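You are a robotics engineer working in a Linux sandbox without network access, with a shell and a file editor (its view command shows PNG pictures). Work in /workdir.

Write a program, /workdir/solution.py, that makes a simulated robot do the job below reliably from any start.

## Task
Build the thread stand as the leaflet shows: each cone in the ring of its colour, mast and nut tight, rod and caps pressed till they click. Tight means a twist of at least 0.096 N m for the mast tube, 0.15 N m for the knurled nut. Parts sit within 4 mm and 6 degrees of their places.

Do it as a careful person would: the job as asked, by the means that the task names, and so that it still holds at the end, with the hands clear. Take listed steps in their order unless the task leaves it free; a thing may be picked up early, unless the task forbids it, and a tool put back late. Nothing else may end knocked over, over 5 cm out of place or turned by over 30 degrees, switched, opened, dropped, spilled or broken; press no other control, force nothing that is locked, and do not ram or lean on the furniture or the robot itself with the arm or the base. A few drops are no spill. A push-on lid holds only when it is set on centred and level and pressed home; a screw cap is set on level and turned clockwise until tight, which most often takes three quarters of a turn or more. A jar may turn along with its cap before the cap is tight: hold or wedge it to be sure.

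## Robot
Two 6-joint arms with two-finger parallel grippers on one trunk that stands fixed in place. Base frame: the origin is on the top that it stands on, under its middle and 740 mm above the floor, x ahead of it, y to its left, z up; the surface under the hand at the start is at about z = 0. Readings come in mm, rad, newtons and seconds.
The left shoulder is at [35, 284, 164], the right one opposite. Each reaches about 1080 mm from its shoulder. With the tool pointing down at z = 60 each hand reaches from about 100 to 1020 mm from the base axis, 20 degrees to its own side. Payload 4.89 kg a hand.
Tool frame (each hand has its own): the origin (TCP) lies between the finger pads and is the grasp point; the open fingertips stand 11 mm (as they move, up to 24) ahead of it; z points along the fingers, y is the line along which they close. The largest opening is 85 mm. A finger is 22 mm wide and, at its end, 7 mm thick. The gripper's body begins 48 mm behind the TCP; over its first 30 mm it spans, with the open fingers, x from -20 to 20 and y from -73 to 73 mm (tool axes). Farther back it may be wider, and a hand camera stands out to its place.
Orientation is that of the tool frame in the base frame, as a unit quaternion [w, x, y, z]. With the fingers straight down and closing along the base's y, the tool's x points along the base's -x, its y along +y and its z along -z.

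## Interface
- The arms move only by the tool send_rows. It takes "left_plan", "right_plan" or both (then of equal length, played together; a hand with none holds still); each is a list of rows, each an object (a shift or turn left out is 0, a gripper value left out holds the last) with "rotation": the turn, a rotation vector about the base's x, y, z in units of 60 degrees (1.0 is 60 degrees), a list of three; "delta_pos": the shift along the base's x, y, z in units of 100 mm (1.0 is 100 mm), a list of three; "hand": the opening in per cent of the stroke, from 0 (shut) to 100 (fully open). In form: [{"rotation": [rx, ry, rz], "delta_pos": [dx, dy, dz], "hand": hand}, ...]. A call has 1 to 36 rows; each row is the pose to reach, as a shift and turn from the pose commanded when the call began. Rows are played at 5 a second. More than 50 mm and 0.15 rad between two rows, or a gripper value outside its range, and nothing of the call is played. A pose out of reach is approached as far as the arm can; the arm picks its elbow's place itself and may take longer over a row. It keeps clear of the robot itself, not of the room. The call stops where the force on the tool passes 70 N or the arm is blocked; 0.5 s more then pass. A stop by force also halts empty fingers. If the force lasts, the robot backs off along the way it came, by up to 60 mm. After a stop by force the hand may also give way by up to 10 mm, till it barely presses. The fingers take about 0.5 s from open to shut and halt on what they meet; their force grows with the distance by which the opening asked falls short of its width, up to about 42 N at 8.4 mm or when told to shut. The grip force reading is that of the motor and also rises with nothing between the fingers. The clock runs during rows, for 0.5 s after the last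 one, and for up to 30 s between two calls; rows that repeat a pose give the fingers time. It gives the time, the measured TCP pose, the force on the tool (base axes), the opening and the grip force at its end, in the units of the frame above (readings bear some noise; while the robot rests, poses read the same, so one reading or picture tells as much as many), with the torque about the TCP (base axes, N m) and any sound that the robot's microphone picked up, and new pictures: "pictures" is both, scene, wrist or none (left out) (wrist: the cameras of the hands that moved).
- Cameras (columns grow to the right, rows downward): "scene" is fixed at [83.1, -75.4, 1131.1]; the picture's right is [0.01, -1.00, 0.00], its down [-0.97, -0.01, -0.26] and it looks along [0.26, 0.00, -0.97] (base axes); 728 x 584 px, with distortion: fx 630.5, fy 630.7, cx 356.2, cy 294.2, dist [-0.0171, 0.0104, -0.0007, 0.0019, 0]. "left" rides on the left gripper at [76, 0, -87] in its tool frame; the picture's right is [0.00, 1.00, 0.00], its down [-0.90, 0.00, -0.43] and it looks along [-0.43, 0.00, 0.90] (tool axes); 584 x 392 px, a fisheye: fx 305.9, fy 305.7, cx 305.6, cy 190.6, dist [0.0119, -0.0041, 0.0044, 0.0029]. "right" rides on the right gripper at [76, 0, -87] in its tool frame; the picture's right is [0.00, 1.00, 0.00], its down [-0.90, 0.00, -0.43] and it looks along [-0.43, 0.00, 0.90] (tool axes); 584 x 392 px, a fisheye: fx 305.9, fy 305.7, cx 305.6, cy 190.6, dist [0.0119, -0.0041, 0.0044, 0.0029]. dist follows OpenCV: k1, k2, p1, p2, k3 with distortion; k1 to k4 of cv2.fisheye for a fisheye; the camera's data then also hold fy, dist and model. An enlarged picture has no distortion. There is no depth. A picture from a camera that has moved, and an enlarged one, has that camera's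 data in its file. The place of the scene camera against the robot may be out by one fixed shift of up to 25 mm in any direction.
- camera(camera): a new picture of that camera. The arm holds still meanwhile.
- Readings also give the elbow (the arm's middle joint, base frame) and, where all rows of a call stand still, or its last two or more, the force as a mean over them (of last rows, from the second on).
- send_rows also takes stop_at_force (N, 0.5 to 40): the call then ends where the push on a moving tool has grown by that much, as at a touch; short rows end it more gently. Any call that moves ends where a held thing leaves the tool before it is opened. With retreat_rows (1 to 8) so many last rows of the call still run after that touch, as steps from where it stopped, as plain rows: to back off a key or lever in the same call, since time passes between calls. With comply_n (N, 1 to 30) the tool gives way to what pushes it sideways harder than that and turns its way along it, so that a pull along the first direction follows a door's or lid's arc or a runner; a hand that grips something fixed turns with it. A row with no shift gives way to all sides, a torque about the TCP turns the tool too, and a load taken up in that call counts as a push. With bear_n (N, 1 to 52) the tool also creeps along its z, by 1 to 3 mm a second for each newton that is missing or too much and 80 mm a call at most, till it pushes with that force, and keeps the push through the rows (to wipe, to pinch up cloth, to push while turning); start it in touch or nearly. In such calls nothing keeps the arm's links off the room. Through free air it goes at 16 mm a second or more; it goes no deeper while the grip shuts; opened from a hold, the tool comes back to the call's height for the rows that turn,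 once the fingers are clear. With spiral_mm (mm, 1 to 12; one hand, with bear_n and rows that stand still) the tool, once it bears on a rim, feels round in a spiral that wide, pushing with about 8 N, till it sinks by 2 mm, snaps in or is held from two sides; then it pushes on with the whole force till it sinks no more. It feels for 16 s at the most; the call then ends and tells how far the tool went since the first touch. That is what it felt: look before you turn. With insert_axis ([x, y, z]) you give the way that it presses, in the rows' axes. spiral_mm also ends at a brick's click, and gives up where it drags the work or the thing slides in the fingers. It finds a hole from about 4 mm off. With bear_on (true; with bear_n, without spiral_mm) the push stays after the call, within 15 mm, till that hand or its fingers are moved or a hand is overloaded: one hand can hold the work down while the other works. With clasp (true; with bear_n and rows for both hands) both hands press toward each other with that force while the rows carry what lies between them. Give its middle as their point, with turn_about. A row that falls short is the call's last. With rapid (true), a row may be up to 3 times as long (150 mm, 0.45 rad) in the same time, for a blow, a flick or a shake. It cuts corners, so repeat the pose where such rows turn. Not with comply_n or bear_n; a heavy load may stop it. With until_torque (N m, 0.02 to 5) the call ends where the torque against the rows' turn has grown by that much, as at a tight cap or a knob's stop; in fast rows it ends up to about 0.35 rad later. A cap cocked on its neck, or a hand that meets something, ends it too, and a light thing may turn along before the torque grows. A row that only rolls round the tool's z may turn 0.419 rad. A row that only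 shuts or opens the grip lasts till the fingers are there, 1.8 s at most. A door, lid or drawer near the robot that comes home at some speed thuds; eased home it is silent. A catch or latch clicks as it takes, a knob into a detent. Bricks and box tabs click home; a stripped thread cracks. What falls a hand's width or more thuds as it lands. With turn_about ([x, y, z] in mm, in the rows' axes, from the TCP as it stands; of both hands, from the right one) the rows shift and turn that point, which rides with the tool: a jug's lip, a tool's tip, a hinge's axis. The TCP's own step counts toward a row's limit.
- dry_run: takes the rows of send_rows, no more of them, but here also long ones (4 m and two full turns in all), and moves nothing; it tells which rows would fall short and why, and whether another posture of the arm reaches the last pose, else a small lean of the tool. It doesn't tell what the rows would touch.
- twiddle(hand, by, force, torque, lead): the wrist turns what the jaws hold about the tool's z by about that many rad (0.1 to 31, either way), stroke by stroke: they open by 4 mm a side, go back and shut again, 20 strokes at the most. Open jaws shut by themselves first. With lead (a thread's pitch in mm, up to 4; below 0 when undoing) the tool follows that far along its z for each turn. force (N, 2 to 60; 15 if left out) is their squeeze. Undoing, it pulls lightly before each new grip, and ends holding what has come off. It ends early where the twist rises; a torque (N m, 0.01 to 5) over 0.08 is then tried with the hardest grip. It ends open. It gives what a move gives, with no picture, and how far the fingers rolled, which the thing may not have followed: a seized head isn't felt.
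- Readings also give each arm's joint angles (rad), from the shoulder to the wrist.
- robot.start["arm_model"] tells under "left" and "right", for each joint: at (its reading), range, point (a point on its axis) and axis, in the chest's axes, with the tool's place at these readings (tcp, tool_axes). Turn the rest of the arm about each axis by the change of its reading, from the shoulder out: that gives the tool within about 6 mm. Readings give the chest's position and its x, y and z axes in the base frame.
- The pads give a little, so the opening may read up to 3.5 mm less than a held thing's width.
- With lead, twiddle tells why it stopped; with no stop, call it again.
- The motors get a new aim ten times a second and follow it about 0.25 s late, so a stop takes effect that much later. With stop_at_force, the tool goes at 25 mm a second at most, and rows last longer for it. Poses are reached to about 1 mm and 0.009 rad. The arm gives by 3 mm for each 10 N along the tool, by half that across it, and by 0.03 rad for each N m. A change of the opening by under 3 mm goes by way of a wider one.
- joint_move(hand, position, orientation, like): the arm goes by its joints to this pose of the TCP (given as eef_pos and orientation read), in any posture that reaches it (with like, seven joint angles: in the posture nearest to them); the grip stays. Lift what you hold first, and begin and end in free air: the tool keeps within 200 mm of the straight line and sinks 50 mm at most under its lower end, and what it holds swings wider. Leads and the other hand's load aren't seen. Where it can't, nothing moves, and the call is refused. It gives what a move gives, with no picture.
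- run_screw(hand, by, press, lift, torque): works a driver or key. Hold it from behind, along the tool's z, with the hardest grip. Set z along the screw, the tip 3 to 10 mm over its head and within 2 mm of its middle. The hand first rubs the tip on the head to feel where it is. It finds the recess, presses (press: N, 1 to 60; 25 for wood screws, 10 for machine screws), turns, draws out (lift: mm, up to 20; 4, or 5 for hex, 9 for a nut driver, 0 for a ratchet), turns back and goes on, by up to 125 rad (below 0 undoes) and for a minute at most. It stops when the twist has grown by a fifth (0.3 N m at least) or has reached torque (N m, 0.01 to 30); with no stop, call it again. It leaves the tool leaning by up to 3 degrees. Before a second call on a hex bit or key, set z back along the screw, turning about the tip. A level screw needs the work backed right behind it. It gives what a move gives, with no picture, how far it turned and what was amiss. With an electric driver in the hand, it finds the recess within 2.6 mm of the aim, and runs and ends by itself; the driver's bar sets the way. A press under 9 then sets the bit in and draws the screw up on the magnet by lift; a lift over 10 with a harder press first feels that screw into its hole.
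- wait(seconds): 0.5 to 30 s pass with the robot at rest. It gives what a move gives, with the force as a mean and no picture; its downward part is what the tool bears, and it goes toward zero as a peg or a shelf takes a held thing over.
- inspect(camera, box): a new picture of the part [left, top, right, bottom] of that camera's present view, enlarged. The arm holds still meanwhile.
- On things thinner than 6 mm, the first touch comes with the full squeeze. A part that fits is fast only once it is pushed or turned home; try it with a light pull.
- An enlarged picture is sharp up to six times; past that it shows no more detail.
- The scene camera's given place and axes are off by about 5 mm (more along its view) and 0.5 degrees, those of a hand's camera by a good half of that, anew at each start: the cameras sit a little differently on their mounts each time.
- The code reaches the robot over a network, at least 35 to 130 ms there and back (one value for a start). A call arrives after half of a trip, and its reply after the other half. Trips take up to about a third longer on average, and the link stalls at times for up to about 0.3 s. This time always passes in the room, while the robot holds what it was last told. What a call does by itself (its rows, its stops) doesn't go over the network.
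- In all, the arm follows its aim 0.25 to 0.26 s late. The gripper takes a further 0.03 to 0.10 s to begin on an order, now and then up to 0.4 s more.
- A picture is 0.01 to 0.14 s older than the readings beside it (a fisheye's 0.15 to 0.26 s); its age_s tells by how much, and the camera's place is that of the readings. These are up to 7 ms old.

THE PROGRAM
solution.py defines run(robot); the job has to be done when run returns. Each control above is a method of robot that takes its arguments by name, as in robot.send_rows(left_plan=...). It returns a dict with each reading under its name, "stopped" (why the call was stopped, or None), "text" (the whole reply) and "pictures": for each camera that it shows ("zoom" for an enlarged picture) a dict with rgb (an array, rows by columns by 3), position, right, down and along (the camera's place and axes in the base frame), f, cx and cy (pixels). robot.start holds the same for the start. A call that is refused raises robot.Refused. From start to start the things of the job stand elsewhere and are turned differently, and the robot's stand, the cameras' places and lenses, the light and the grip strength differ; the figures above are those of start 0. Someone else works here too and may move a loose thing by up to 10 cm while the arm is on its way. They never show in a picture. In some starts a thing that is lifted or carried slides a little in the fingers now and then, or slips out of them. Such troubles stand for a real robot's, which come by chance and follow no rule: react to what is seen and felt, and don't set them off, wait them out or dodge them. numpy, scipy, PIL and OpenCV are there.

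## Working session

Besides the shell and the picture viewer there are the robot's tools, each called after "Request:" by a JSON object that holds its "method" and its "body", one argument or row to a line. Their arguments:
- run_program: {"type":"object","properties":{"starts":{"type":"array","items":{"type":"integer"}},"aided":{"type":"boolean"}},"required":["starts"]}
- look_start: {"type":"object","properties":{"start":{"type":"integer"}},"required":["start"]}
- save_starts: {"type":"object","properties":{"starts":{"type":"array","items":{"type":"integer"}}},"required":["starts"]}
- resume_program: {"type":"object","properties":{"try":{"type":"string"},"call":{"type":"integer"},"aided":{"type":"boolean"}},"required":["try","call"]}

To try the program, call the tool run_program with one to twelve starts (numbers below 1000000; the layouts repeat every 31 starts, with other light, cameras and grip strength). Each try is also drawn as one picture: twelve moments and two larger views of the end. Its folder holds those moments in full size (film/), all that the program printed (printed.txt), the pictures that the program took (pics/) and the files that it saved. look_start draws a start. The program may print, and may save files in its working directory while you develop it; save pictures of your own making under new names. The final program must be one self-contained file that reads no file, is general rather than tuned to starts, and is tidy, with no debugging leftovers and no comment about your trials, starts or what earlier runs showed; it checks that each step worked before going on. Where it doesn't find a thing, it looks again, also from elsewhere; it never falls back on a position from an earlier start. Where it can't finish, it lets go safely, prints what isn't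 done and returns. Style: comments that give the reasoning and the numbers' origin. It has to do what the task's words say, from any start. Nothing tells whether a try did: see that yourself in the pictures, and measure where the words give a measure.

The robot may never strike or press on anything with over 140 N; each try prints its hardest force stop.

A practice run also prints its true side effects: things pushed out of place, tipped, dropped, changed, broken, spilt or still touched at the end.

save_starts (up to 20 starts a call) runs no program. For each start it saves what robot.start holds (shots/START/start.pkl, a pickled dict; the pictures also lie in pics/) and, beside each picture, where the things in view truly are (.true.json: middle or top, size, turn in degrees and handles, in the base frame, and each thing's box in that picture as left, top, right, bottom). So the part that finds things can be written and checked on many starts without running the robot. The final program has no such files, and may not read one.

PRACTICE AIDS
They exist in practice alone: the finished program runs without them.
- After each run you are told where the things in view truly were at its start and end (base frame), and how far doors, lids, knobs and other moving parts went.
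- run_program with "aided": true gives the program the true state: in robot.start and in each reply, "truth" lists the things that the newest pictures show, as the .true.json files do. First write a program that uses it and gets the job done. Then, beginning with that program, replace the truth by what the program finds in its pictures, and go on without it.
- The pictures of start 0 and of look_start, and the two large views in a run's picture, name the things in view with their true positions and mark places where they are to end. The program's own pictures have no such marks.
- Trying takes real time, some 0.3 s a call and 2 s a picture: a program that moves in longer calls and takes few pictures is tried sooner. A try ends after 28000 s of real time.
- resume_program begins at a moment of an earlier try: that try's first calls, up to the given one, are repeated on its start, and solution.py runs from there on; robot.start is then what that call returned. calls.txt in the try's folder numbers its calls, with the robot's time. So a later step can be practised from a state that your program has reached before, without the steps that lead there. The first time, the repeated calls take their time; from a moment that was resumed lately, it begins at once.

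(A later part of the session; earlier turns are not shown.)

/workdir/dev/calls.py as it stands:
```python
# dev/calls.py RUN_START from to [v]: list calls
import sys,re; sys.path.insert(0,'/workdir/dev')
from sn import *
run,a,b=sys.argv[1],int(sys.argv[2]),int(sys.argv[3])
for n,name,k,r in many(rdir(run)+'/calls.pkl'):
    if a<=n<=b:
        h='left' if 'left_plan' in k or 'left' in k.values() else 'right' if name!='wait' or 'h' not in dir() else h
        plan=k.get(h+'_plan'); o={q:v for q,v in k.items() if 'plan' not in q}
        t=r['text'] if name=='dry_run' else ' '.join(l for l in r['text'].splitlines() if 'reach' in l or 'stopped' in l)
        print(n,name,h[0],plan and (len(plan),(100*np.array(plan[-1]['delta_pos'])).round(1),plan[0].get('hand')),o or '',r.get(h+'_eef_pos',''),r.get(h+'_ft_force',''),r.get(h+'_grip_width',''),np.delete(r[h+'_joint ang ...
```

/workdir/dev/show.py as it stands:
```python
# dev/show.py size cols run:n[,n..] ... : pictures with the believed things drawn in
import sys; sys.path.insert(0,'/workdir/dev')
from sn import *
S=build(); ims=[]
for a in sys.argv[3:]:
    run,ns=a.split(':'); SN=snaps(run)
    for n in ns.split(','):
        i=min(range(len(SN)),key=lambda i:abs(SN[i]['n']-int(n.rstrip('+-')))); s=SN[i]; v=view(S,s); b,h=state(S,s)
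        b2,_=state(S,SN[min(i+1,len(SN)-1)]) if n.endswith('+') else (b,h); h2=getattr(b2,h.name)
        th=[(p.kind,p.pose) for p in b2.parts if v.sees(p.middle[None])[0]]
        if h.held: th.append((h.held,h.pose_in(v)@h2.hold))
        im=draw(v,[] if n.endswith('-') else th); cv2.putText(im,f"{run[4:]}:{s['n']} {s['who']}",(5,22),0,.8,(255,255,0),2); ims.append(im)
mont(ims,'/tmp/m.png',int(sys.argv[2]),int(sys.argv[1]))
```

Request:
{"method": "run_program", "body": {
  "starts": [198,200,201,202,203,205,208,210,213,188,190,157]
}}

```text
start 198: the program ran to its end; ended at 1661 s after 1032 calls; force stops 0; side effects: none; picture: runs/031_start198/film.png
truly, at the start (base frame, mm): thread stand base middle [356.0, 47.0, 71.0], turned 169.0 degrees; felt pad middle [263.0, 425.0, 14.0], turned -134.0 degrees; cone holder middle [370.0, -98.0, 23.0], turned -2.0 degrees; thread cone middle [422.0, 403.0, 58.0], turned -4.0 degrees; felt pad middle [291.0, 213.0, 14.0], turned -139.0 degrees; cone holder middle [649.0, -370.0, 19.0], turned 81.0 degrees; thread cone middle [175.0, 501.0, 50.0], turned 175.0 degrees; felt pad middle [215.0, 332.0, 12.0], turned -10.0 degrees; cone holder middle [375.0, -305.0, 27.0], turned 106.0 degrees; thread cone middle [150.0, 237.0, 50.0], turned 75.0 degrees; felt pad middle [569.0, 470.0, 6.0], turned 65.0 degrees; cone holder middle [345.0, -404.0, 27.0], turned 128.0 degrees; thread cone middle [557.0, 378.0, 50.0], turned 175.0 degrees; thread guide middle [360.0, -197.0, 16.0], turned -90.0 degrees; spool cap middle [168.0, 19.0, 9.0], turned 1.0 degrees; spool cap middle [229.0, -391.0, 17.0], turned -1.0 degrees
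truly, at the end (base frame, mm): thread stand base middle [356.0, 47.0, 71.0], turned 169.0 degrees; felt pad middle [299.0, 9.0, 22.0], turned 137.0 degrees; cone holder middle [299.0, 10.0, 47.0], turned 4.0 degrees; thread cone middle [394.0, -10.0, 78.0], turned -59.0 degrees; felt pad middle [318.0, 103.0, 22.0], turned -153.0 degrees; cone holder middle [317.0, 103.0, 47.0], turned 138.0 degrees; thread cone middle [300.0, 9.0, 78.0], turned 60.0 degrees; felt pad middle [412.0, 85.0, 22.0], turned -37.0 degrees; cone holder middle [393.0, -11.0, 47.0], turned 109.0 degrees; thread cone middle [412.0, 83.0, 78.0], turned 80.0 degrees; felt pad middle [394.0, -10.0, 22.0], turned 8.0 degrees; thread cone middle [318.0, 103.0, 78.0], turned 144.0 degrees; thread guide middle [356.0, 47.0, 245.0], turned -103.0 degrees; spool cap middle [299.0, 9.0, 138.0], turned 18.0 degrees; spool cap middle [412.0, 84.0, 138.0], turned 62.0 degrees; spool cap middle [394.0, -10.0, 138.0], turned 135.0 degrees

start 200: the program ran to its end; ended at 2020 s after 1539 calls; force stops 0; side effects: none; picture: runs/031_start200/film.png
truly, at the start (base frame, mm): thread stand base middle [374.0, 118.0, 71.0], turned -93.0 degrees; felt pad middle [367.0, 300.0, 14.0], turned -128.0 degrees; cone holder middle [229.0, 192.0, 19.0], turned 118.0 degrees; thread cone middle [349.0, 392.0, 58.0], turned -14.0 degrees; felt pad middle [208.0, 434.0, 11.0], turned -31.0 degrees; cone holder middle [609.0, -177.0, 19.0], turned -162.0 degrees; thread cone middle [618.0, 515.0, 50.0], turned -30.0 degrees; felt pad middle [174.0, 564.0, 6.0], turned -60.0 degrees; cone holder middle [334.0, -379.0, 19.0], turned 74.0 degrees; thread cone middle [384.0, 555.0,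 58.0], turned -2.0 degrees; felt pad middle [265.0, 263.0, 12.0], turned 4.0 degrees; cone holder middle [235.0, -189.0, 27.0], turned 170.0 degrees; thread cone middle [539.0, 443.0, 54.0], turned 95.0 degrees; thread guide middle [447.0, -88.0, 16.0], turned 90.0 degrees; spool cap middle [134.0, -276.0, 9.0], turned -71.0 degrees; spool cap middle [98.0, -181.0, 9.0], turned 68.0 degrees
truly, at the end (base frame, mm): thread stand base middle [374.0, 118.0, 71.0], turned -93.0 degrees; felt pad middle [329.0, 168.0, 22.0], turned -164.0 degrees; cone holder middle [329.0, 169.0, 47.0], turned 117.0 degrees; thread cone middle [424.0, 163.0, 78.0], turned -42.0 degrees; felt pad middle [423.0, 164.0, 22.0], turned -78.0 degrees; cone holder middle [419.0, 68.0, 47.0], turned -133.0 degrees; thread cone middle [419.0, 68.0, 78.0], turned -87.0 degrees; felt pad middle [418.0, 68.0, 22.0], turned -174.0 degrees; cone holder middle [423.0, 164.0, 47.0], turned 12.0 degrees; thread cone middle [328.0, 169.0, 78.0], turned -69.0 degrees; felt pad middle [324.0, 73.0, 22.0], turned -3.0 degrees; cone holder middle [322.0, 72.0, 47.0], turned -167.0 degrees; thread cone middle [321.0, 71.0, 78.0], turned 97.0 degrees; thread guide middle [447.0, -88.0, 16.0], turned 90.0 degrees; spool cap middle [328.0, 169.0, 138.0], turned -94.0 degrees; spool cap middle [419.0, 68.0, 138.0], turned 58.0 degrees

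start 201: the program ran to its end; ended at 1593 s after 1021 calls; force stops 0; side effects: none; picture: runs/031_start201/film.png
truly, at the start (base frame, mm): thread stand base middle [341.0, 122.0, 71.0], turned -91.0 degrees; felt pad middle [435.0, 273.0, 14.0], turned -77.0 degrees; cone holder middle [221.0, -342.0, 19.0], turned -130.0 degrees; thread cone middle [667.0, 415.0, 50.0], turned 141.0 degrees; felt pad middle [476.0, 643.0, 6.0], turned 121.0 degrees; cone holder middle [528.0, -340.0, 19.0], turned 9.0 degrees; thread cone middle [274.0, 633.0, 50.0], turned -131.0 degrees; felt pad middle [95.0, 202.0, 6.0], turned 42.0 degrees; cone holder middle [565.0, -150.0, 19.0], turned 19.0 degrees; thread cone middle [199.0, 430.0, 54.0], turned -68.0 degrees; felt pad middle [193.0, 226.0, 6.0], turned 87.0 degrees; cone holder middle [614.0, -271.0, 19.0], turned 175.0 degrees; thread cone middle [480.0, 379.0, 58.0], turned 26.0 degrees; thread guide middle [447.0, -88.0, 16.0], turned 90.0 degrees; spool cap middle [281.0, -5.0, 15.0], turned -176.0 degrees; spool cap middle [123.0, -265.0, 9.0], turned 61.0 degrees
truly, at the end (base frame, mm): thread stand base middle [341.0, 122.0, 71.0], turned -91.0 degrees; felt pad middle [294.0, 170.0, 22.0], turned -91.0 degrees; cone holder middle [389.0, 169.0, 47.0], turned -121.0 degrees; thread cone middle [389.0, 169.0, 78.0], turned 90.0 degrees; felt pad middle [388.0, 73.0, 22.0], turned 53.0 degrees; thread cone middle [388.0, 72.0, 78.0], turned 119.0 degrees; felt pad middle [292.0, 75.0, 22.0], turned 40.0 degrees; cone holder middle [387.0, 73.0, 47.0], turned 28.0 degrees; thread cone middle [292.0, 171.0, 78.0], turned -124.0 degrees; felt pad middle [389.0, 170.0, 22.0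], turned 87.0 degrees; cone holder middle [291.0, 74.0, 47.0], turned -136.0 degrees; thread cone middle [291.0, 75.0, 78.0], turned -33.0 degrees; thread guide middle [341.0, 121.0, 245.0], turned 89.0 degrees; spool cap middle [292.0, 74.0, 138.0], turned -170.0 degrees; spool cap middle [293.0, 170.0, 138.0], turned 29.0 degrees; spool cap middle [389.0, 169.0, 138.0], turned -9.0 degrees

start 202: the program ran to its end; ended at 1488 s after 945 calls; force stops 0; side effects: none; picture: runs/031_start202/film.png
truly, at the start (base frame, mm): thread stand base middle [400.0, 123.0, 71.0], turned -101.0 degrees; felt pad middle [222.0, 414.0, 14.0], turned -107.0 degrees; cone holder middle [253.0, -23.0, 27.0], turned 99.0 degrees; thread cone middle [310.0, 444.0, 58.0], turned -159.0 degrees; felt pad middle [607.0, 426.0, 6.0], turned 115.0 degrees; cone holder middle [277.0, -129.0, 27.0], turned 126.0 degrees; thread cone middle [176.0, 497.0, 50.0], turned 74.0 degrees; felt pad middle [380.0, 568.0, 13.0], turned 83.0 degrees; cone holder middle [147.0, 44.0, 19.0], turned -48.0 degrees; thread cone middle [565.0, 593.0, 50.0], turned -162.0 degrees; felt pad middle [319.0, 279.0, 14.0], turned -16.0 degrees; cone holder middle [684.0, -162.0, 19.0], turned -108.0 degrees; thread cone middle [442.0, 286.0, 58.0], turned -10.0 degrees; thread guide middle [447.0, -88.0, 16.0], turned 90.0 degrees; spool cap middle [349.0, -402.0, 9.0], turned -17.0 degrees; spool cap middle [163.0, -332.0, 9.0], turned 134.0 degrees
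truly, at the end (base frame, mm): thread stand base middle [400.0, 122.0, 71.0], turned -101.0 degrees; felt pad middle [438.0, 66.0, 22.0], turned 151.0 degrees; cone holder middle [344.0, 83.0, 47.0], turned 124.0 degrees; thread cone middle [455.0, 161.0, 78.0], turned 143.0 degrees; felt pad middle [456.0, 161.0, 22.0], turned 73.0 degrees; cone holder middle [456.0, 160.0, 47.0], turned 139.0 degrees; thread cone middle [439.0, 66.0, 78.0], turned -27.0 degrees; felt pad middle [344.0, 83.0, 22.0], turned -48.0 degrees; cone holder middle [437.0, 66.0, 47.0], turned -26.0 degrees; thread cone middle [363.0, 179.0, 78.0], turned 140.0 degrees; felt pad middle [362.0, 178.0, 22.0], turned -25.0 degrees; thread cone middle [345.0, 84.0, 78.0], turned -46.0 degrees; thread guide middle [400.0, 122.0, 245.0], turned 78.0 degrees; spool cap middle [362.0, 179.0, 138.0], turned 58.0 degrees; spool cap middle [456.0, 161.0, 138.0], turned 78.0 degrees; spool cap middle [344.0, 84.0, 138.0], turned 159.0 degrees

start 203: the program ran to its end; ended at 1528 s after 1018 calls; force stops 0; side effects: none; picture: runs/031_start203/film.png
truly, at the start (base frame, mm): thread stand base middle [383.0, 131.0, 71.0], turned -145.0 degrees; felt pad middle [334.0, 410.0, 14.0], turned -122.0 degrees; cone holder middle [347.0, -49.0, 27.0], turned 90.0 degrees; thread cone middle [418.0, 511.0, 58.0], turned -178.0 degrees; felt pad middle [332.0, 501.0, 14.0], turned 52.0 degrees; cone holder middle [361.0, -276.0, 27.0], turned 74.0 degrees; thread cone middle [567.0, 404.0, 50.0], turned -47.0 degrees; felt pad middle [240.0, 549.0, 14.0], turned 131.0 degrees; cone holder middle [133.0, -289.0, 19.0], turned 51.0 degrees; thread cone middle [157.0,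 269.0, 50.0], turned 170.0 degrees; felt pad middle [240.0, 437.0, 14.0], turned 63.0 degrees; cone holder middle [564.0, -167.0, 19.0], turned 51.0 degrees; thread cone middle [581.0, 592.0, 50.0], turned -180.0 degrees; thread guide middle [447.0, -88.0, 16.0], turned 90.0 degrees; spool cap middle [246.0, -209.0, 17.0], turned -144.0 degrees; spool cap middle [106.0, 30.0, 9.0], turned 123.0 degrees
truly, at the end (base frame, mm): thread stand base middle [383.0, 131.0, 71.0], turned -145.0 degrees; felt pad middle [395.0, 198.0, 22.0], turned -164.0 degrees; cone holder middle [371.0, 64.0, 47.0], turned 95.0 degrees; thread cone middle [451.0, 119.0, 78.0], turned 126.0 degrees; felt pad middle [317.0, 143.0, 22.0], turned 2.0 degrees; cone holder middle [316.0, 143.0, 47.0], turned 110.0 degrees; thread cone middle [372.0, 64.0, 78.0], turned -94.0 degrees; felt pad middle [371.0, 65.0, 22.0], turned 20.0 degrees; cone holder middle [395.0, 198.0, 47.0], turned 81.0 degrees; thread cone middle [395.0, 199.0, 78.0], turned 131.0 degrees; felt pad middle [450.0, 119.0, 22.0], turned 5.0 degrees; cone holder middle [450.0, 120.0, 47.0], turned 63.0 degrees; thread cone middle [316.0, 144.0, 78.0], turned 162.0 degrees; thread guide middle [383.0, 131.0, 245.0], turned 125.0 degrees; spool cap middle [371.0, 64.0, 138.0], turned -123.0 degrees; spool cap middle [316.0, 142.0, 138.0], turned 146.0 degrees

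start 205: the program ran to its end; ended at 1636 s after 1023 calls; force stops 0; side effects: none; picture: runs/031_start205/film.png
truly, at the start (base frame, mm): thread stand base middle [267.0, -67.0, 71.0], turned -161.0 degrees; felt pad middle [485.0, 321.0, 14.0], turned -154.0 degrees; cone holder middle [343.0, -301.0, 27.0], turned -101.0 degrees; thread cone middle [430.0, 464.0, 50.0], turned -164.0 degrees; felt pad middle [347.0, 123.0, 14.0], turned 30.0 degrees; cone holder middle [279.0, -491.0, 27.0], turned 178.0 degrees; thread cone middle [493.0, 219.0, 58.0], turned -35.0 degrees; felt pad middle [140.0, 160.0, 6.0], turned -167.0 degrees; cone holder middle [278.0, -395.0, 27.0], turned -28.0 degrees; thread cone middle [346.0, 450.0, 50.0], turned 87.0 degrees; felt pad middle [215.0, 274.0, 12.0], turned -128.0 degrees; cone holder middle [336.0, -607.0, 19.0], turned -144.0 degrees; thread cone middle [465.0, 122.0, 58.0], turned 90.0 degrees; thread guide middle [447.0, -288.0, 16.0], turned 90.0 degrees; spool cap middle [491.0, -83.0, 9.0], turned -86.0 degrees; spool cap middle [201.0, -358.0, 9.0], turned 156.0 degrees
truly, at the end (base frame, mm): thread stand base middle [267.0, -67.0, 71.0], turned -161.0 degrees; felt pad middle [206.0, -37.0, 22.0], turned 167.0 degrees; thread cone middle [328.0, -96.0, 78.0], turned -134.0 degrees; felt pad middle [328.0, -97.0, 22.0], turned 4.0 degrees; thread cone middle [237.0, -128.0, 78.0], turned -21.0 degrees; felt pad middle [297.0, -5.0, 22.0], turned -173.0 degrees; thread cone middle [295.0, -7.0, 78.0], turned 46.0 degrees; felt pad middle [237.0, -129.0, 22.0], turned -153.0 degrees; thread cone middle [206.0, -36.0, 78.0], turned 91.0 degrees; thread guide middle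 [267.0, -67.0, 245.0], turned 109.0 degrees; spool cap middle [296.0, -6.0, 138.0], turned -90.0 degrees; spool cap middle [237.0, -128.0, 138.0], turned -153.0 degrees; spool cap middle [328.0, -97.0, 138.0], turned -68.0 degrees; spool cap middle [206.0, -38.0, 138.0], turned -136.0 degrees; mast tube middle [267.0, -67.0, 91.0], turned 131.0 degrees; mast rod middle [267.0, -67.0, 202.0], turned 140.0 degrees

start 208: the program ran to its end; ended at 1702 s after 1120 calls; force stops 0; side effects: none; picture: runs/031_start208/film.png
truly, at the start (base frame, mm): thread stand base middle [380.0, -145.0, 71.0], turned -94.0 degrees; felt pad middle [348.0, 141.0, 14.0], turned 113.0 degrees; cone holder middle [523.0, -483.0, 25.0], turned 89.0 degrees; thread cone middle [477.0, 331.0, 50.0], turned 37.0 degrees; felt pad middle [258.0, 350.0, 6.0], turned -95.0 degrees; cone holder middle [372.0, -690.0, 19.0], turned 63.0 degrees; thread cone middle [612.0, 120.0, 50.0], turned -120.0 degrees; felt pad middle [384.0, 321.0, 6.0], turned -131.0 degrees; cone holder middle [418.0, -533.0, 27.0], turned 167.0 degrees; thread cone middle [340.0, 31.0, 58.0], turned 61.0 degrees; felt pad middle [173.0, 222.0, 6.0], turned 65.0 degrees; cone holder middle [107.0, -546.0, 19.0], turned 148.0 degrees; thread cone middle [200.0, -124.0, 50.0], turned 22.0 degrees; thread guide middle [393.0, -353.0, 16.0], turned 89.0 degrees; spool cap middle [191.0, -346.0, 9.0], turned -78.0 degrees; spool cap middle [149.0, -251.0, 9.0], turned 77.0 degrees
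truly, at the end (base frame, mm): thread stand base middle [378.0, -145.0, 71.0], turned -94.0 degrees; felt pad middle [334.0, -93.0, 22.0], turned 84.0 degrees; thread cone middle [430.0, -100.0, 78.0], turned -42.0 degrees; felt pad middle [327.0, -189.0, 22.0], turned -113.0 degrees; thread cone middle [423.0, -196.0, 78.0], turned -150.0 degrees; felt pad middle [430.0, -100.0, 22.0], turned 168.0 degrees; thread cone middle [334.0, -93.0, 78.0], turned 30.0 degrees; felt pad middle [422.0, -195.0, 22.0], turned 94.0 degrees; thread cone middle [327.0, -189.0, 78.0], turned 4.0 degrees; thread guide middle [379.0, -145.0, 245.0], turned 86.0 degrees; spool cap middle [327.0, -189.0, 138.0], turned -52.0 degrees; spool cap middle [333.0, -93.0, 138.0], turned 95.0 degrees; spool cap middle [423.0, -196.0, 138.0], turned 59.0 degrees; spool cap middle [429.0, -100.0, 138.0], turned -124.0 degrees; mast tube middle [378.0, -145.0, 91.0], turned 110.0 degrees; mast rod middle [378.0, -145.0, 202.0], turned 136.0 degrees

start 210: the program ran to its end; ended at 1355 s after 885 calls; force stops 0; side effects: none; picture: runs/031_start210/film.png
truly, at the start (base frame, mm): thread stand base middle [347.0, -63.0, 71.0], turned -89.0 degrees; cone holder middle [395.0, -275.0, 27.0], turned 20.0 degrees; thread cone middle [485.0, 226.0, 58.0], turned -134.0 degrees; felt pad middle [178.0, -6.0, 6.0], turned 107.0 degrees; cone holder middle [191.0, -88.0, 19.0], turned 107.0 degrees; thread cone middle [598.0, 286.0, 50.0], turned 59.0 degrees; felt pad middle [181.0, 125.0, 6.0], turned 101.0 degrees; cone holder middle [299.0, -401.0, 27.0], turned 138.0 degrees; thread cone middle [339.0, 434.0, 50.0], turned -5.0 degrees; felt pad middle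 [456.0, 383.0, 11.0], turned -18.0 degrees; cone holder middle [86.0, -535.0, 19.0], turned -118.0 degrees; thread cone middle [424.0, 108.0, 58.0], turned -60.0 degrees; thread guide middle [234.0, -253.0, 16.0], turned 36.0 degrees; spool cap middle [419.0, -391.0, 17.0], turned -80.0 degrees; spool cap middle [380.0, -599.0, 9.0], turned -133.0 degrees; spool cap middle [524.0, -469.0, 14.0], turned -8.0 degrees
truly, at the end (base frame, mm): thread stand base middle [347.0, -64.0, 71.0], turned -89.0 degrees; felt pad middle [396.0, -111.0, 22.0], turned 3.0 degrees; cone holder middle [396.0, -111.0, 47.0], turned 32.0 degrees; thread cone middle [393.0, -15.0, 78.0], turned -118.0 degrees; felt pad middle [393.0, -15.0, 22.0], turned 108.0 degrees; cone holder middle [300.0, -114.0, 47.0], turned 91.0 degrees; thread cone middle [396.0, -111.0, 78.0], turned 2.0 degrees; felt pad middle [297.0, -17.0, 22.0], turned 97.0 degrees; cone holder middle [393.0, -15.0, 47.0], turned -164.0 degrees; thread cone middle [297.0, -17.0, 78.0], turned -77.0 degrees; felt pad middle [300.0, -113.0, 22.0], turned -85.0 degrees; thread cone middle [299.0, -113.0, 78.0], turned -72.0 degrees; thread guide middle [347.0, -64.0, 245.0], turned 91.0 degrees; spool cap middle [396.0, -111.0, 138.0], turned -33.0 degrees; spool cap middle [298.0, -17.0, 138.0], turned -37.0 degrees; spool cap middle [394.0, -15.0, 138.0], turned 40.0 degrees

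start 213: the program ran to its end; ended at 1661 s after 1060 calls; force stops 0; side effects: none; picture: runs/031_start213/film.png
truly, at the start (base frame, mm): thread stand base middle [333.0, -177.0, 71.0], turned 171.0 degrees; felt pad middle [140.0, 178.0, 6.0], turned 87.0 degrees; cone holder middle [229.0, -20.0, 27.0], turned 18.0 degrees; thread cone middle [669.0, 122.0, 50.0], turned -175.0 degrees; felt pad middle [160.0, -187.0, 6.0], turned 155.0 degrees; cone holder middle [138.0, -530.0, 19.0], turned 106.0 degrees; thread cone middle [454.0, 27.0, 58.0], turned -7.0 degrees; felt pad middle [229.0, 327.0, 6.0], turned -176.0 degrees; cone holder middle [659.0, -501.0, 19.0], turned 81.0 degrees; thread cone middle [334.0, 331.0, 23.0], turned 178.0 degrees; felt pad middle [285.0, 112.0, 14.0], turned 110.0 degrees; cone holder middle [562.0, -464.0, 19.0], turned -121.0 degrees; thread cone middle [190.0, 92.0, 54.0], turned 133.0 degrees; thread guide middle [447.0, -388.0, 16.0], turned 90.0 degrees; spool cap middle [488.0, -167.0, 9.0], turned 158.0 degrees; spool cap middle [177.0, -392.0, 9.0], turned 155.0 degrees
truly, at the end (base frame, mm): thread stand base middle [333.0, -178.0, 71.0], turned 171.0 degrees; felt pad middle [294.0, -123.0, 22.0], turned 91.0 degrees; cone holder middle [389.0, -137.0, 47.0], turned 22.0 degrees; thread cone middle [373.0, -234.0, 78.0], turned 145.0 degrees; felt pad middle [373.0, -233.0, 22.0], turned 130.0 degrees; thread cone middle [279.0, -217.0, 78.0], turned -30.0 degrees; felt pad middle [278.0, -217.0, 22.0], turned 141.0 degrees; thread cone middle [389.0, -136.0, 78.0], turned 2.0 degrees; felt pad middle [388.0, -138.0, 22.0], turned 121.0 degrees; cone holder middle [373.0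, -233.0, 47.0], turned -114.0 degrees; thread cone middle [293.0, -124.0, 78.0], turned 165.0 degrees; thread guide middle [333.0, -178.0, 245.0], turned 80.0 degrees; spool cap middle [388.0, -138.0, 138.0], turned 148.0 degrees; spool cap middle [373.0, -232.0, 138.0], turned -174.0 degrees; spool cap middle [293.0, -123.0, 138.0], turned 93.0 degrees; spool cap middle [278.0, -217.0, 138.0], turned 91.0 degrees

start 188: the program ran to its end; ended at 2549 s after 1403 calls; force stops 0; side effects: none; picture: runs/031_start188/film.png
truly, at the start (base frame, mm): thread stand base middle [402.0, 148.0, 71.0], turned -80.0 degrees; felt pad middle [343.0, 326.0, 14.0], turned 168.0 degrees; cone holder middle [612.0, -202.0, 19.0], turned -126.0 degrees; thread cone middle [345.0, 421.0, 58.0], turned -68.0 degrees; felt pad middle [215.0, 168.0, 6.0], turned -173.0 degrees; cone holder middle [278.0, -200.0, 27.0], turned -45.0 degrees; thread cone middle [551.0, 524.0, 50.0], turned -135.0 degrees; felt pad middle [194.0, 328.0, 14.0], turned -79.0 degrees; cone holder middle [395.0, -179.0, 27.0], turned -150.0 degrees; thread cone middle [312.0, 511.0, 58.0], turned -25.0 degrees; felt pad middle [454.0, 329.0, 14.0], turned -12.0 degrees; cone holder middle [262.0, -6.0, 25.0], turned -148.0 degrees; thread cone middle [228.0, 244.0, 54.0], turned 87.0 degrees; thread guide middle [447.0, -41.0, 16.0], turned -10.0 degrees; spool cap middle [276.0, -285.0, 17.0], turned -143.0 degrees; spool cap middle [336.0, -49.0, 17.0], turned -171.0 degrees
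truly, at the end (base frame, mm): thread stand base middle [401.0, 148.0, 71.0], turned -80.0 degrees; felt pad middle [440.0, 205.0, 22.0], turned 147.0 degrees; cone holder middle [346.0, 188.0, 47.0], turned -79.0 degrees; thread cone middle [441.0, 205.0, 78.0], turned -96.0 degrees; felt pad middle [363.0, 92.0, 22.0], turned -174.0 degrees; thread cone middle [456.0, 110.0, 78.0], turned 173.0 degrees; felt pad middle [457.0, 109.0, 22.0], turned -139.0 degrees; thread cone middle [346.0, 187.0, 78.0], turned -91.0 degrees; felt pad middle [346.0, 187.0, 22.0], turned -47.0 degrees; cone holder middle [457.0, 110.0, 47.0], turned -155.0 degrees; thread cone middle [362.0, 92.0, 78.0], turned 75.0 degrees; thread guide middle [447.0, -41.0, 16.0], turned -10.0 degrees; spool cap middle [457.0, 109.0, 138.0], turned -101.0 degrees; spool cap middle [363.0, 92.0, 138.0], turned -159.0 degrees; spool cap middle [440.0, 204.0, 138.0], turned -38.0 degrees; spool cap middle [346.0, 187.0, 138.0], turned -172.0 degrees

start 190: the program ran to its end; ended at 1465 s after 966 calls; force stops 0; side effects: none; picture: runs/031_start190/film.png
truly, at the start (base frame, mm): thread stand base middle [379.0, -157.0, 71.0], turned -10.0 degrees; felt pad middle [500.0, 336.0, 6.0], turned -50.0 degrees; cone holder middle [139.0, -525.0, 19.0], turned -160.0 degrees; thread cone middle [341.0, 105.0, 58.0], turned 58.0 degrees; felt pad middle [584.0, 201.0, 6.0], turned -80.0 degrees; cone holder middle [199.0, -137.0, 19.0], turned -6.0 degrees; thread cone middle [432.0, 147.0, 58.0], turned 108.0 degrees; felt pad middle [534.0, 104.0, 11.0], turned 36.0 degrees; cone holder middle [203.0, -223.0, 19.0], turned 123.0 degrees; thread cone middle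 [141.0, 272.0, 50.0], turned -13.0 degrees; felt pad middle [143.0, 159.0, 6.0], turned -83.0 degrees; cone holder middle [352.0, -408.0, 27.0], turned 84.0 degrees; thread cone middle [423.0, 27.0, 58.0], turned 9.0 degrees; thread guide middle [576.0, -484.0, 8.0], turned -81.0 degrees; spool cap middle [329.0, -651.0, 9.0], turned -175.0 degrees; spool cap middle [457.0, -617.0, 14.0], turned -69.0 degrees
truly, at the end (base frame, mm): thread stand base middle [379.0, -157.0, 71.0], turned -11.0 degrees; felt pad middle [323.0, -196.0, 22.0], turned -80.0 degrees; cone holder middle [341.0, -101.0, 47.0], turned -41.0 degrees; thread cone middle [340.0, -101.0, 78.0], turned 48.0 degrees; felt pad middle [418.0, -213.0, 22.0], turned -123.0 degrees; cone holder middle [324.0, -195.0, 47.0], turned -26.0 degrees; thread cone middle [435.0, -119.0, 78.0], turned 82.0 degrees; felt pad middle [435.0, -119.0, 22.0], turned 23.0 degrees; cone holder middle [418.0, -214.0, 47.0], turned 111.0 degrees; thread cone middle [323.0, -196.0, 78.0], turned -9.0 degrees; felt pad middle [341.0, -101.0, 22.0], turned -90.0 degrees; thread cone middle [419.0, -214.0, 78.0], turned -18.0 degrees; thread guide middle [380.0, -157.0, 245.0], turned -10.0 degrees; spool cap middle [323.0, -196.0, 138.0], turned -99.0 degrees; spool cap middle [341.0, -101.0, 138.0], turned -2.0 degrees; spool cap middle [417.0, -213.0, 138.0], turned 175.0 degrees

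start 157: the program ran to its end; ended at 1505 s after 959 calls; force stops 0; side effects: none; picture: runs/031_start157/film.png
truly, at the start (base frame, mm): thread stand base middle [402.0, 148.0, 71.0], turned -80.0 degrees; felt pad middle [343.0, 326.0, 14.0], turned 168.0 degrees; cone holder middle [612.0, -202.0, 19.0], turned -126.0 degrees; thread cone middle [345.0, 421.0, 58.0], turned -68.0 degrees; felt pad middle [215.0, 168.0, 6.0], turned -173.0 degrees; cone holder middle [278.0, -200.0, 27.0], turned -45.0 degrees; thread cone middle [551.0, 524.0, 50.0], turned -135.0 degrees; felt pad middle [194.0, 328.0, 14.0], turned -79.0 degrees; cone holder middle [395.0, -179.0, 27.0], turned -150.0 degrees; thread cone middle [312.0, 511.0, 58.0], turned -25.0 degrees; felt pad middle [454.0, 329.0, 14.0], turned -12.0 degrees; cone holder middle [262.0, -6.0, 25.0], turned -148.0 degrees; thread cone middle [228.0, 244.0, 54.0], turned 87.0 degrees; thread guide middle [447.0, -41.0, 16.0], turned -10.0 degrees; spool cap middle [276.0, -285.0, 17.0], turned -143.0 degrees; spool cap middle [336.0, -49.0, 17.0], turned -171.0 degrees
truly, at the end (base frame, mm): thread stand base middle [402.0, 148.0, 71.0], turned -80.0 degrees; felt pad middle [440.0, 204.0, 22.0], turned 139.0 degrees; thread cone middle [441.0, 203.0, 78.0], turned -89.0 degrees; felt pad middle [363.0, 92.0, 22.0], turned -173.0 degrees; thread cone middle [457.0, 110.0, 78.0], turned 175.0 degrees; felt pad middle [456.0, 109.0, 22.0], turned -133.0 degrees; thread cone middle [345.0, 187.0, 78.0], turned -93.0 degrees; felt pad middle [346.0, 187.0, 22.0], turned -36.0 degrees; thread cone middle [362.0, 92.0, 78.0], turned 80.0 degrees; thread guide middle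 [402.0, 148.0, 245.0], turned 10.0 degrees; spool cap middle [457.0, 109.0, 138.0], turned -102.0 degrees; spool cap middle [363.0, 92.0, 138.0], turned -164.0 degrees; spool cap middle [440.0, 204.0, 138.0], turned -48.0 degrees; spool cap middle [346.0, 187.0, 138.0], turned -174.0 degrees; mast tube middle [402.0, 148.0, 91.0], turned 127.0 degrees; mast rod middle [402.0, 148.0, 202.0], turned 127.0 degrees
```

```bash
cd /workdir; cat dev/sum.sh; dev/sum.sh 031 | cut -c1-900
```

```text
#!/bin/bash
# short summary of a batch: dev/sum.sh 021
for d in /workdir/runs/$1_*; do echo "== ${d##*start}: $(grep -c 'is in place' $d/out.txt) $(grep -E 'END' $d/out.txt) $(grep -E '^The thread|^Stopped|CRASH' $d/out.txt | cut -c1-60 | tr '\n' ' ')"; grep -E '^setback|could not|STOPPED send|Error' $d/out.txt | sed 's/^setback: //; s/^the //' | cut -c1-70 | uniq -c | sed 's/^ *1 //; s/^ *//' | tr '\n' '|'; echo; done
== 157: 20 [959 1505s] END wall 2509 cpu 171 The thread stand is built. 

== 188: 17 [1403 2549s] END wall 3514 cpu 874 Stopped: nine attempts failed. Not in place: rod, guide, nut 
rod slipped out of the fingers|no rod is to be seen|4 rod is no longer where it was|no rod is to be seen|2 rod is no longer where it was|
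== 190: 20 [966 1465s] END wall 2351 cpu 193 The thread stand is built. 

== 198: 20 [1032 1661s] END wall 2683 cpu 236 The thread stand is built. 
cap is no longer where it was|
== 200: 17 [1539 2020s] END wall 3046 cpu 259 Stopped: nine attempts failed. Not in place: rod, guide, nut 
pad is no longer where it was|fingers shut to 32 mm, not on the holder|[458 710s] STOPPED send_rows stopped in row 7 (right hand): the held t|holder slipped out of the fingers|2 holder has moved between two pictures|3 rod does not go on its pin|4 rod went down beside its pin|2 rod does not go on its pin|5 there is no room to set the rod down|
== 201: 20 [1021 1593s] END wall 2528 cpu 218 The thread stand is built. 
red cone has moved between two pictures|[563 856s] STOPPED send_rows stopped in row 7 (left hand): the held th|red cone slipped out of the fingers|cap is no longer where it was|[948 1344s] STOPPED send_rows stopped in row 12 (left hand): the held |nut slipped out of the fingers|
== 202: 20 [945 1488s] END wall 2446 cpu 195 The thread stand is built. 
fingers shut to 49 mm, not on the pad|
== 203: 20 [1018 1528s] END wall 2527 cpu 195 The thread stand is built. 
fingers shut to 32 mm, not on the holder|[617 903s] STOPPED send_rows stopped in row 7 (left hand): the held th|yellow cone slipped out of the fingers|[836 1157s] STOPPED send_rows stopped in row 7 (right hand): the held |rod slipped out of the fingers|
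== 205: 20 [1023 1636s] END wall 2533 cpu 265 The thread stand is built. 
pad is no longer where it was|[571 887s] STOPPED send_rows stopped in row 13 (left hand): the held t|red cone slipped out of the fingers|[593 915s] STOPPED send_rows stopped in row 7 (left hand): the held th|red cone slipped out of the fingers|cap is no longer where it was|
== 208: 20 [1120 1702s] END wall 2725 cpu 242 The thread stand is built. 
[183 308s] STOPPED send_rows stopped in row 7 (right hand): the held t|mast slipped out of the fingers|[572 897s] STOPPED send_rows stopped in row 7 (right hand): the held t|holder slipped out of the fingers|
== 210: 20 [885 1355s] END wall 2218 cpu 152 The thread stand is built. 

== 213: 20 [1060 1661s] END wall 2759 cpu 272 The thread stand is built. 
[109 154s] STOPPED send_rows stopped in row 7 (right hand): the held t|mast slipped out of the fingers|[549 796s] STOPPED send_rows stopped in row 9 (left hand): the held th|purple cone slipped out of the fingers|cap is no longer where it was|
```

```bash
cd /workdir; cat dev/ctx.sh; n=$(grep -n "close_on rod" runs/031_start200/out.txt | head -1 | cut -d: -f1); sed -n "$((n-6)),$((n+40))p" runs/031_start200/out.txt | cut -c1-140; echo ......; n=$(grep -n "close_on rod" runs/031_start188/out.txt | head -1 | cut -d: -f1); sed -n "$((n-2)),$((n+45))p" runs/031_start188/out.txt | cut -c1-170
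```

```text
#!/bin/bash
# dev/ctx.sh 021_36 pattern before after [max]
grep -m ${5:-1} -B $3 -A $4 -E "$2" /workdir/runs/${1/_/_start}/out.txt | sed -E 's/^\[([0-9]+) [0-9]+s\]/\1/; s/, /,/g' | cut -c1-${W:-170}
[877 1340s] plan_grasp rod right c4 lean2 open26 direct=True 
[882 1346s] take_in rod[467, -196, 69] t0 m0.85; guide[448, -87, 14] t0 m0.78 
[882 1346s] plan_grasp rod right c1 lean0 open26 direct=True 
[886 1352s] pin_down rod[467, -196, 70] t0 m0.91 d[-0.4, -0.5, 1.4] 
[886 1352s] plan_grasp rod right c0 lean0 open26 direct=True 
[890 1357s] line F8 free short[0.4, 0.3, -0.2] F[0.0, -0.4, -0.8] 
[892 1359s] close_on rod w5.7 off[0.4, 0.4, -0.1] F[-0.4, -0.4, 0.3] 
[900 1367s] measure_hold m0.94 foot[-1.5, -0.5, 124.5] d[-2.5, -0.5, 0.8] axis[0.5, 0.1] 
[901 1367s] fit_base 1v s1.00 d[0.1, 0.3, 0.1] 
[902 1367s] measure_pin place 4 d[-0.2, -0.1, -0.0] 
[906 1372s] line F4 touch short[-0.5, -0.3, 13.6] F[0.3, -0.4, 1.0] foot z168.0 w5.7 
[910 1376s] line F4 touch short[0.1, 0.4, 11.8] F[0.0, 0.0, 0.3] foot z167.8 w5.7 
[914 1381s] line F4 touch short[0.2, 0.2, 11.9] F[-0.7, 0.6, 0.0] foot z167.9 w5.7 
[918 1385s] line F4 touch short[0.4, 0.6, 11.8] F[-0.4, 0.7, 0.8] foot z167.8 w5.7 
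[922 1389s] line F4 touch short[-0.0, 0.2, 11.9] F[-0.2, -0.2, 0.6] foot z167.9 w5.7 
[923 1390s] peck rod False foot-top[1.6, -0.1, 7.2] 
[929 1394s] measure_hold m0.91 foot[-0.2, -0.4, 124.6] d[-1.2, -0.4, 0.9] axis[-0.3, 0.1] 
[930 1394s] fit_base 1v s0.99 d[-0.2, 0.0, -0.1] 
[931 1394s] measure_pin place 4 d[-0.3, -0.0, 0.0] 
[935 1399s] line F4 touch short[0.3, 0.5, 13.7] F[-0.6, -0.7, 0.7] foot z168.0 w5.7 
[939 1404s] line F4 touch short[-0.5, -1.4, 11.5] F[-1.2, 0.3, 0.4] foot z167.5 w5.7 
[943 1408s] line F4 touch short[-1.0, -0.6, 11.6] F[0.0, 0.9, 0.7] foot z167.6 w5.7 
[947 1412s] line F4 touch short[-0.2, -0.1, 11.8] F[-0.3, 0.3, 0.1] foot z167.8 w5.7 
[951 1416s] line F4 touch short[0.5, -0.1, 11.5] F[0.1, 0.0, 1.0] foot z167.5 w5.7 
[955 1421s] line F4 touch short[0.4, -0.0, 11.7] F[-0.1, 0.2, 0.7] foot z167.7 w5.7 
[959 1425s] line F4 touch short[0.3, 0.2, 11.7] F[0.3, -0.2, 0.0] foot z167.7 w5.7 
[963 1429s] line F4 touch short[0.4, -0.3, 11.5] F[-0.2, -0.4, 0.2] foot z167.5 w5.7 
[968 1435s] line F4 touch short[-0.3, -0.2, 11.7] F[0.5, -0.1, 0.5] foot z167.7 w5.7 
[972 1439s] line F4 touch short[0.2, 0.6, 11.6] F[0.5, -0.1, -0.3] foot z167.6 w5.7 
[976 1443s] line F4 touch short[0.7, 0.3, 11.7] F[0.0, 0.7, 0.6] foot z167.7 w5.7 
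[977 1444s] peck rod False foot-top[0.8, -1.2, 6.0] 
[982 1448s] measure_hold m0.91 foot[2.5, -0.3, 123.1] d[1.6, -0.3, -0.6] axis[-1.1, 0.0] 
[983 1448s] fit_base 1v s0.99 d[0.3, -0.1, 0.2] 
[984 1448s] measure_pin place 4 d[-0.2, -0.0, -0.0] 
[988 1452s] line F4 touch short[0.6, -0.0, 14.6] F[-0.4, -0.3, 0.0] foot z169.1 w5.7 
[992 1457s] line F4 touch short[-0.4, 0.3, 11.9] F[0.0, 0.1, -0.1] foot z169.0 w5.7 
[996 1461s] line F4 touch short[-0.1, -0.2, 11.9] F[0.3, 1.7, 0.1] foot z169.0 w5.7 
[1000 1465s] line F4 touch short[1.0, -0.3, 11.9] F[0.4, 0.1, 0.9] foot z169.0 w5.7 
[1004 1469s] line F4 touch short[1.5, -0.4, 11.9] F[-0.5, 0.1, 0.2] foot z169.0 w5.7 
[1008 1474s] line F4 touch short[0.5, 0.3, 12.0] F[0.3, 0.3, 1.4] foot z169.1 w5.7 
[1012 1478s] line F4 touch short[0.5, 0.2, 11.8] F[-0.5, 0.3, 0.9] foot z168.9 w5.7 
[1016 1482s] line F4 touch short[0.2, -0.1, 11.8] F[-0.2, 0.6, 0.1] foot z168.9 w5.7 
[1021 1488s] line F4 touch short[-0.3, 0.2, 11.8] F[-0.2, -0.5, 0.7] foot z168.9 w5.7 
[1025 1492s] line F4 touch short[0.1, 0.1, 11.6] F[-0.8, -0.7, 1.5] foot z168.7 w5.7 
[1029 1496s] line F4 touch short[-0.1, -0.8, 11.9] F[-0.1, 0.0, 1.0] foot z169.0 w5.7 
[1033 1500s] line F4 touch short[0.2, -0.5, 11.7] F[-0.7, -0.3, -0.3] foot z168.8 w5.7 
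[1037 1504s] line F4 touch short[0.7, -0.4, 11.8] F[-1.3, 0.1, 0.0] foot z168.9 w5.7 
......
[822 1174s] plan_grasp rod right c0 lean0 open26 direct=True 
[826 1180s] line F8 free short[0.1, 0.9, -0.3] F[-0.9, -0.2, -0.4] 
[828 1181s] close_on rod w5.6 off[0.1, 0.8, -0.2] F[0.8, -0.5, 0.0] 
setback: the rod slipped out of the fingers
[835 1188s] take_in guide[446, -39, 14] t0 m0.88; rod[446, -176, 69] t2 m0.62 (cpu 6)
[840 1198s] take_in guide[447, -38, 14] t0 m0.84 (cpu 6)
[845 1210s] take_in nut[206, 68, 10] t16 m0.86 (cpu 9)
[850 1224s] take_in  (cpu 11)
[855 1240s] take_in  (cpu 6)
[862 1257s] take_in nut[206, 66, 10] t5 m0.84; guide[448, -42, 13] t1 m0.76 (cpu 10)
[867 1276s] take_in  (cpu 11)
[872 1294s] take_in  (cpu 11)
[876 1310s] take_in  (cpu 11)
[884 1330s] take_in  (cpu 11)
[891 1355s] take_in  (cpu 6)
[898 1378s] take_in  (cpu 4)
[903 1390s] take_in  (cpu 11)
[908 1410s] take_in  (cpu 7)
[915 1426s] take_in  
[915 1426s] search missing ['rod'] (cpu 134)
[920 1434s] take_in guide[447, -40, 13] t0 m0.90; nut[204, 67, 8] t2 m0.85 (cpu 10)
[924 1449s] take_in  (cpu 12)
[931 1471s] take_in  (cpu 10)
[936 1486s] take_in  (cpu 9)
[942 1504s] take_in  (cpu 5)
[947 1518s] take_in  (cpu 8)
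[952 1535s] take_in guide[447, -42, 13] t0 m0.88 (cpu 7)
[959 1553s] take_in  (cpu 10)
[960 1553s] may_play REFUSED 
[961 1553s] may_play REFUSED 
[962 1553s] may_play REFUSED 
[963 1553s] may_play REFUSED 
[964 1553s] may_play REFUSED 
[965 1553s] may_play REFUSED 
[966 1553s] may_play REFUSED 
[967 1553s] may_play REFUSED 
[968 1553s] may_play REFUSED 
[969 1553s] may_play REFUSED 
[970 1553s] may_play REFUSED 
[971 1553s] may_play REFUSED 
[972 1553s] may_play REFUSED 
[973 1553s] may_play REFUSED 
[974 1553s] may_play REFUSED 
[975 1553s] may_play REFUSED 
[976 1553s] may_play REFUSED 
[977 1553s] may_play REFUSED 
[978 1553s] may_play REFUSED 
[979 1553s] may_play REFUSED 
```

```bash
cd /workdir; export OMP_NUM_THREADS=1 OPENBLAS_NUM_THREADS=1; python3 dev/show.py 530 3 031_200:900+,901,902 031_188:835+,840+,845-; python3 dev/calls.py 031_188 828 835; grep -v "may_play\|take_in  \|line F4 touch" runs/031_start200/out.txt | awk -F'[[ ]' '$2>=1037 || /^setback/' | sed -n '5,60p' | cut -c1-130
```

```text
828 send_rows r (1, array([0., 0., 0.]), 0.0)  [465.3, -194.9, 134.9] [0.8, -0.5, 0.0] 5.6  
829 dry_run r (5, array([  0. ,   0. , 106.3]), None)      every row is in reach
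830 send_rows r (6, array([  0. ,   0. , 106.3]), None)  [466.5, -196.7, 241.6] [0.0, 0.3, 0.2] 0.0  
831 send_rows r (1, array([0., 0., 0.]), 20.705882352941178)  [466.5, -196.7, 241.4] [0.5, 0.3, 0.0] 18.1  
832 dry_run r (6, array([ 12.9, -15.5, 191.4]), None)      every row is in reach
833 send_rows r (6, array([ 12.9, -15.5, 191.4]), 100.0)  [477.2, -213.2, 432.7] [-0.8, 1.1, -0.6] 84.8  
834 wait r None {'seconds': 0.5} [477.2, -213.1, 432.7] [-0.9, -0.4, -1.0] 84.8  
835 inspect r None {'camera': 'right', 'box': [168, 0, 440, 240]}     
pad is in place
pad is in place
holder is in place
setback: the fingers shut to 32 mm, not on the holder
holder is in place
holder is in place
setback: the holder slipped out of the fingers
setback: the holder has moved between two pictures
setback: the holder has moved between two pictures
holder is in place
teal cone is in place
red cone is in place
yellow cone is in place
purple cone is in place
cap is in place
cap is in place
cap is in place
cap is in place
[1055 1523s] peck rod False foot-top[2.4, -1.7, 7.5] 
setback: the rod does not go on its pin
[1060 1527s] measure_hold m0.97 foot[5.7, -0.3, 122.7] d[4.8, -0.3, -0.9] axis[-2.8, 0.0] 
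[1061 1527s] fit_base 1v s0.99 d[-0.1, -0.2, 0.1] 
[1062 1527s] measure_pin place 4 d[-0.3, -0.1, 0.0] 
[1083 1549s] peck rod False foot-top[1.0, -3.2, 7.2] 
[1088 1553s] measure_hold m0.88 foot[3.8, -0.4, 123.5] d[2.8, -0.4, -0.1] axis[-2.3, 0.1] 
[1089 1553s] fit_base 1v s0.99 d[-0.2, 0.0, -0.1] 
[1090 1553s] measure_pin place 4 d[-0.3, -0.1, -0.0] 
[1136 1603s] peck rod False foot-top[1.2, -3.6, 6.3] 
[1142 1608s] measure_hold m0.93 foot[7.1, -0.4, 123.5] d[6.1, -0.4, -0.1] axis[-4.1, 0.1] 
[1143 1608s] fit_base 1v s0.99 d[-0.1, 0.4, -0.1] 
[1144 1608s] measure_pin place 4 d[-0.3, 0.0, -0.0] 
[1219 1687s] peck rod False foot-top[-2.9, -2.2, 8.6] 
setback: the rod does not go on its pin
[1225 1691s] measure_hold m0.78 foot[-1.5, 0.7, 123.6] d[-2.4, 0.7, -0.0] axis[0.6, -0.8] 
[1226 1691s] fit_base 1v s1.00 d[0.3, -0.2, -0.1] 
[1227 1691s] measure_pin place 4 d[-0.2, 0.0, 0.0] 
[1231 1697s] line F4 free short[-0.3, -1.0, -0.2] F[0.2, 0.3, -0.4] foot z154.0 w5.2 
[1231 1697s] peck rod False foot-top[-4.8, -0.8, -12.3] 
[1236 1701s] measure_hold m0.78 foot[3.3, 0.1, 124.4] d[2.4, 0.1, 0.7] axis[-2.0, -0.1] 
[1237 1701s] fit_base 1v s0.99 d[0.1, -0.2, 0.3] 
[1238 1701s] measure_pin place 4 d[-0.2, -0.1, -0.0] 
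[1242 1706s] line F4 free short[0.3, -0.5, -0.1] F[-1.0, -0.5, -0.4] foot z154.4 w5.2 
[1242 1706s] peck rod False foot-top[-3.7, -2.6, -12.1] 
[1248 1711s] measure_hold m0.82 foot[0.6, 0.4, 124.2] d[-0.3, 0.4, 0.6] axis[-0.6, -0.3] 
[1249 1711s] fit_base 1v s0.99 d[-0.2, 0.2, -0.1] 
[1250 1711s] measure_pin place 4 d[-0.3, -0.1, -0.0] 
[1255 1718s] line F4 free short[0.4, -0.6, -0.1] F[-0.6, -0.1, -0.4] foot z154.3 w5.2 
[1255 1718s] peck rod False foot-top[-3.6, -2.6, -12.1] 
setback: the rod does not go on its pin
[1260 1722s] measure_hold m0.82 foot[3.7, -0.2, 124.0] d[2.7, -0.2, 0.4] axis[-2.0, -0.1] 
[1261 1722s] fit_base 1v s0.98 d[-0.1, 0.2, -0.2] 
[1262 1722s] measure_pin place 4 d[-0.3, 0.0, 0.0] 
[1266 1728s] line F4 free short[-0.4, -0.4, -0.2] F[-0.2, -0.6, -1.1] foot z154.1 w5.2 
[1266 1728s] peck rod False foot-top[-4.7, 1.0, -12.2] 
[1271 1731s] measure_hold m0.83 foot[3.1, 0.1, 124.1] d[2.1, 0.1, 0.4] axis[-1.8, -0.3] 
[1272 1731s] fit_base 1v s0.98 d[-0.0, 0.2, 0.2] 
```

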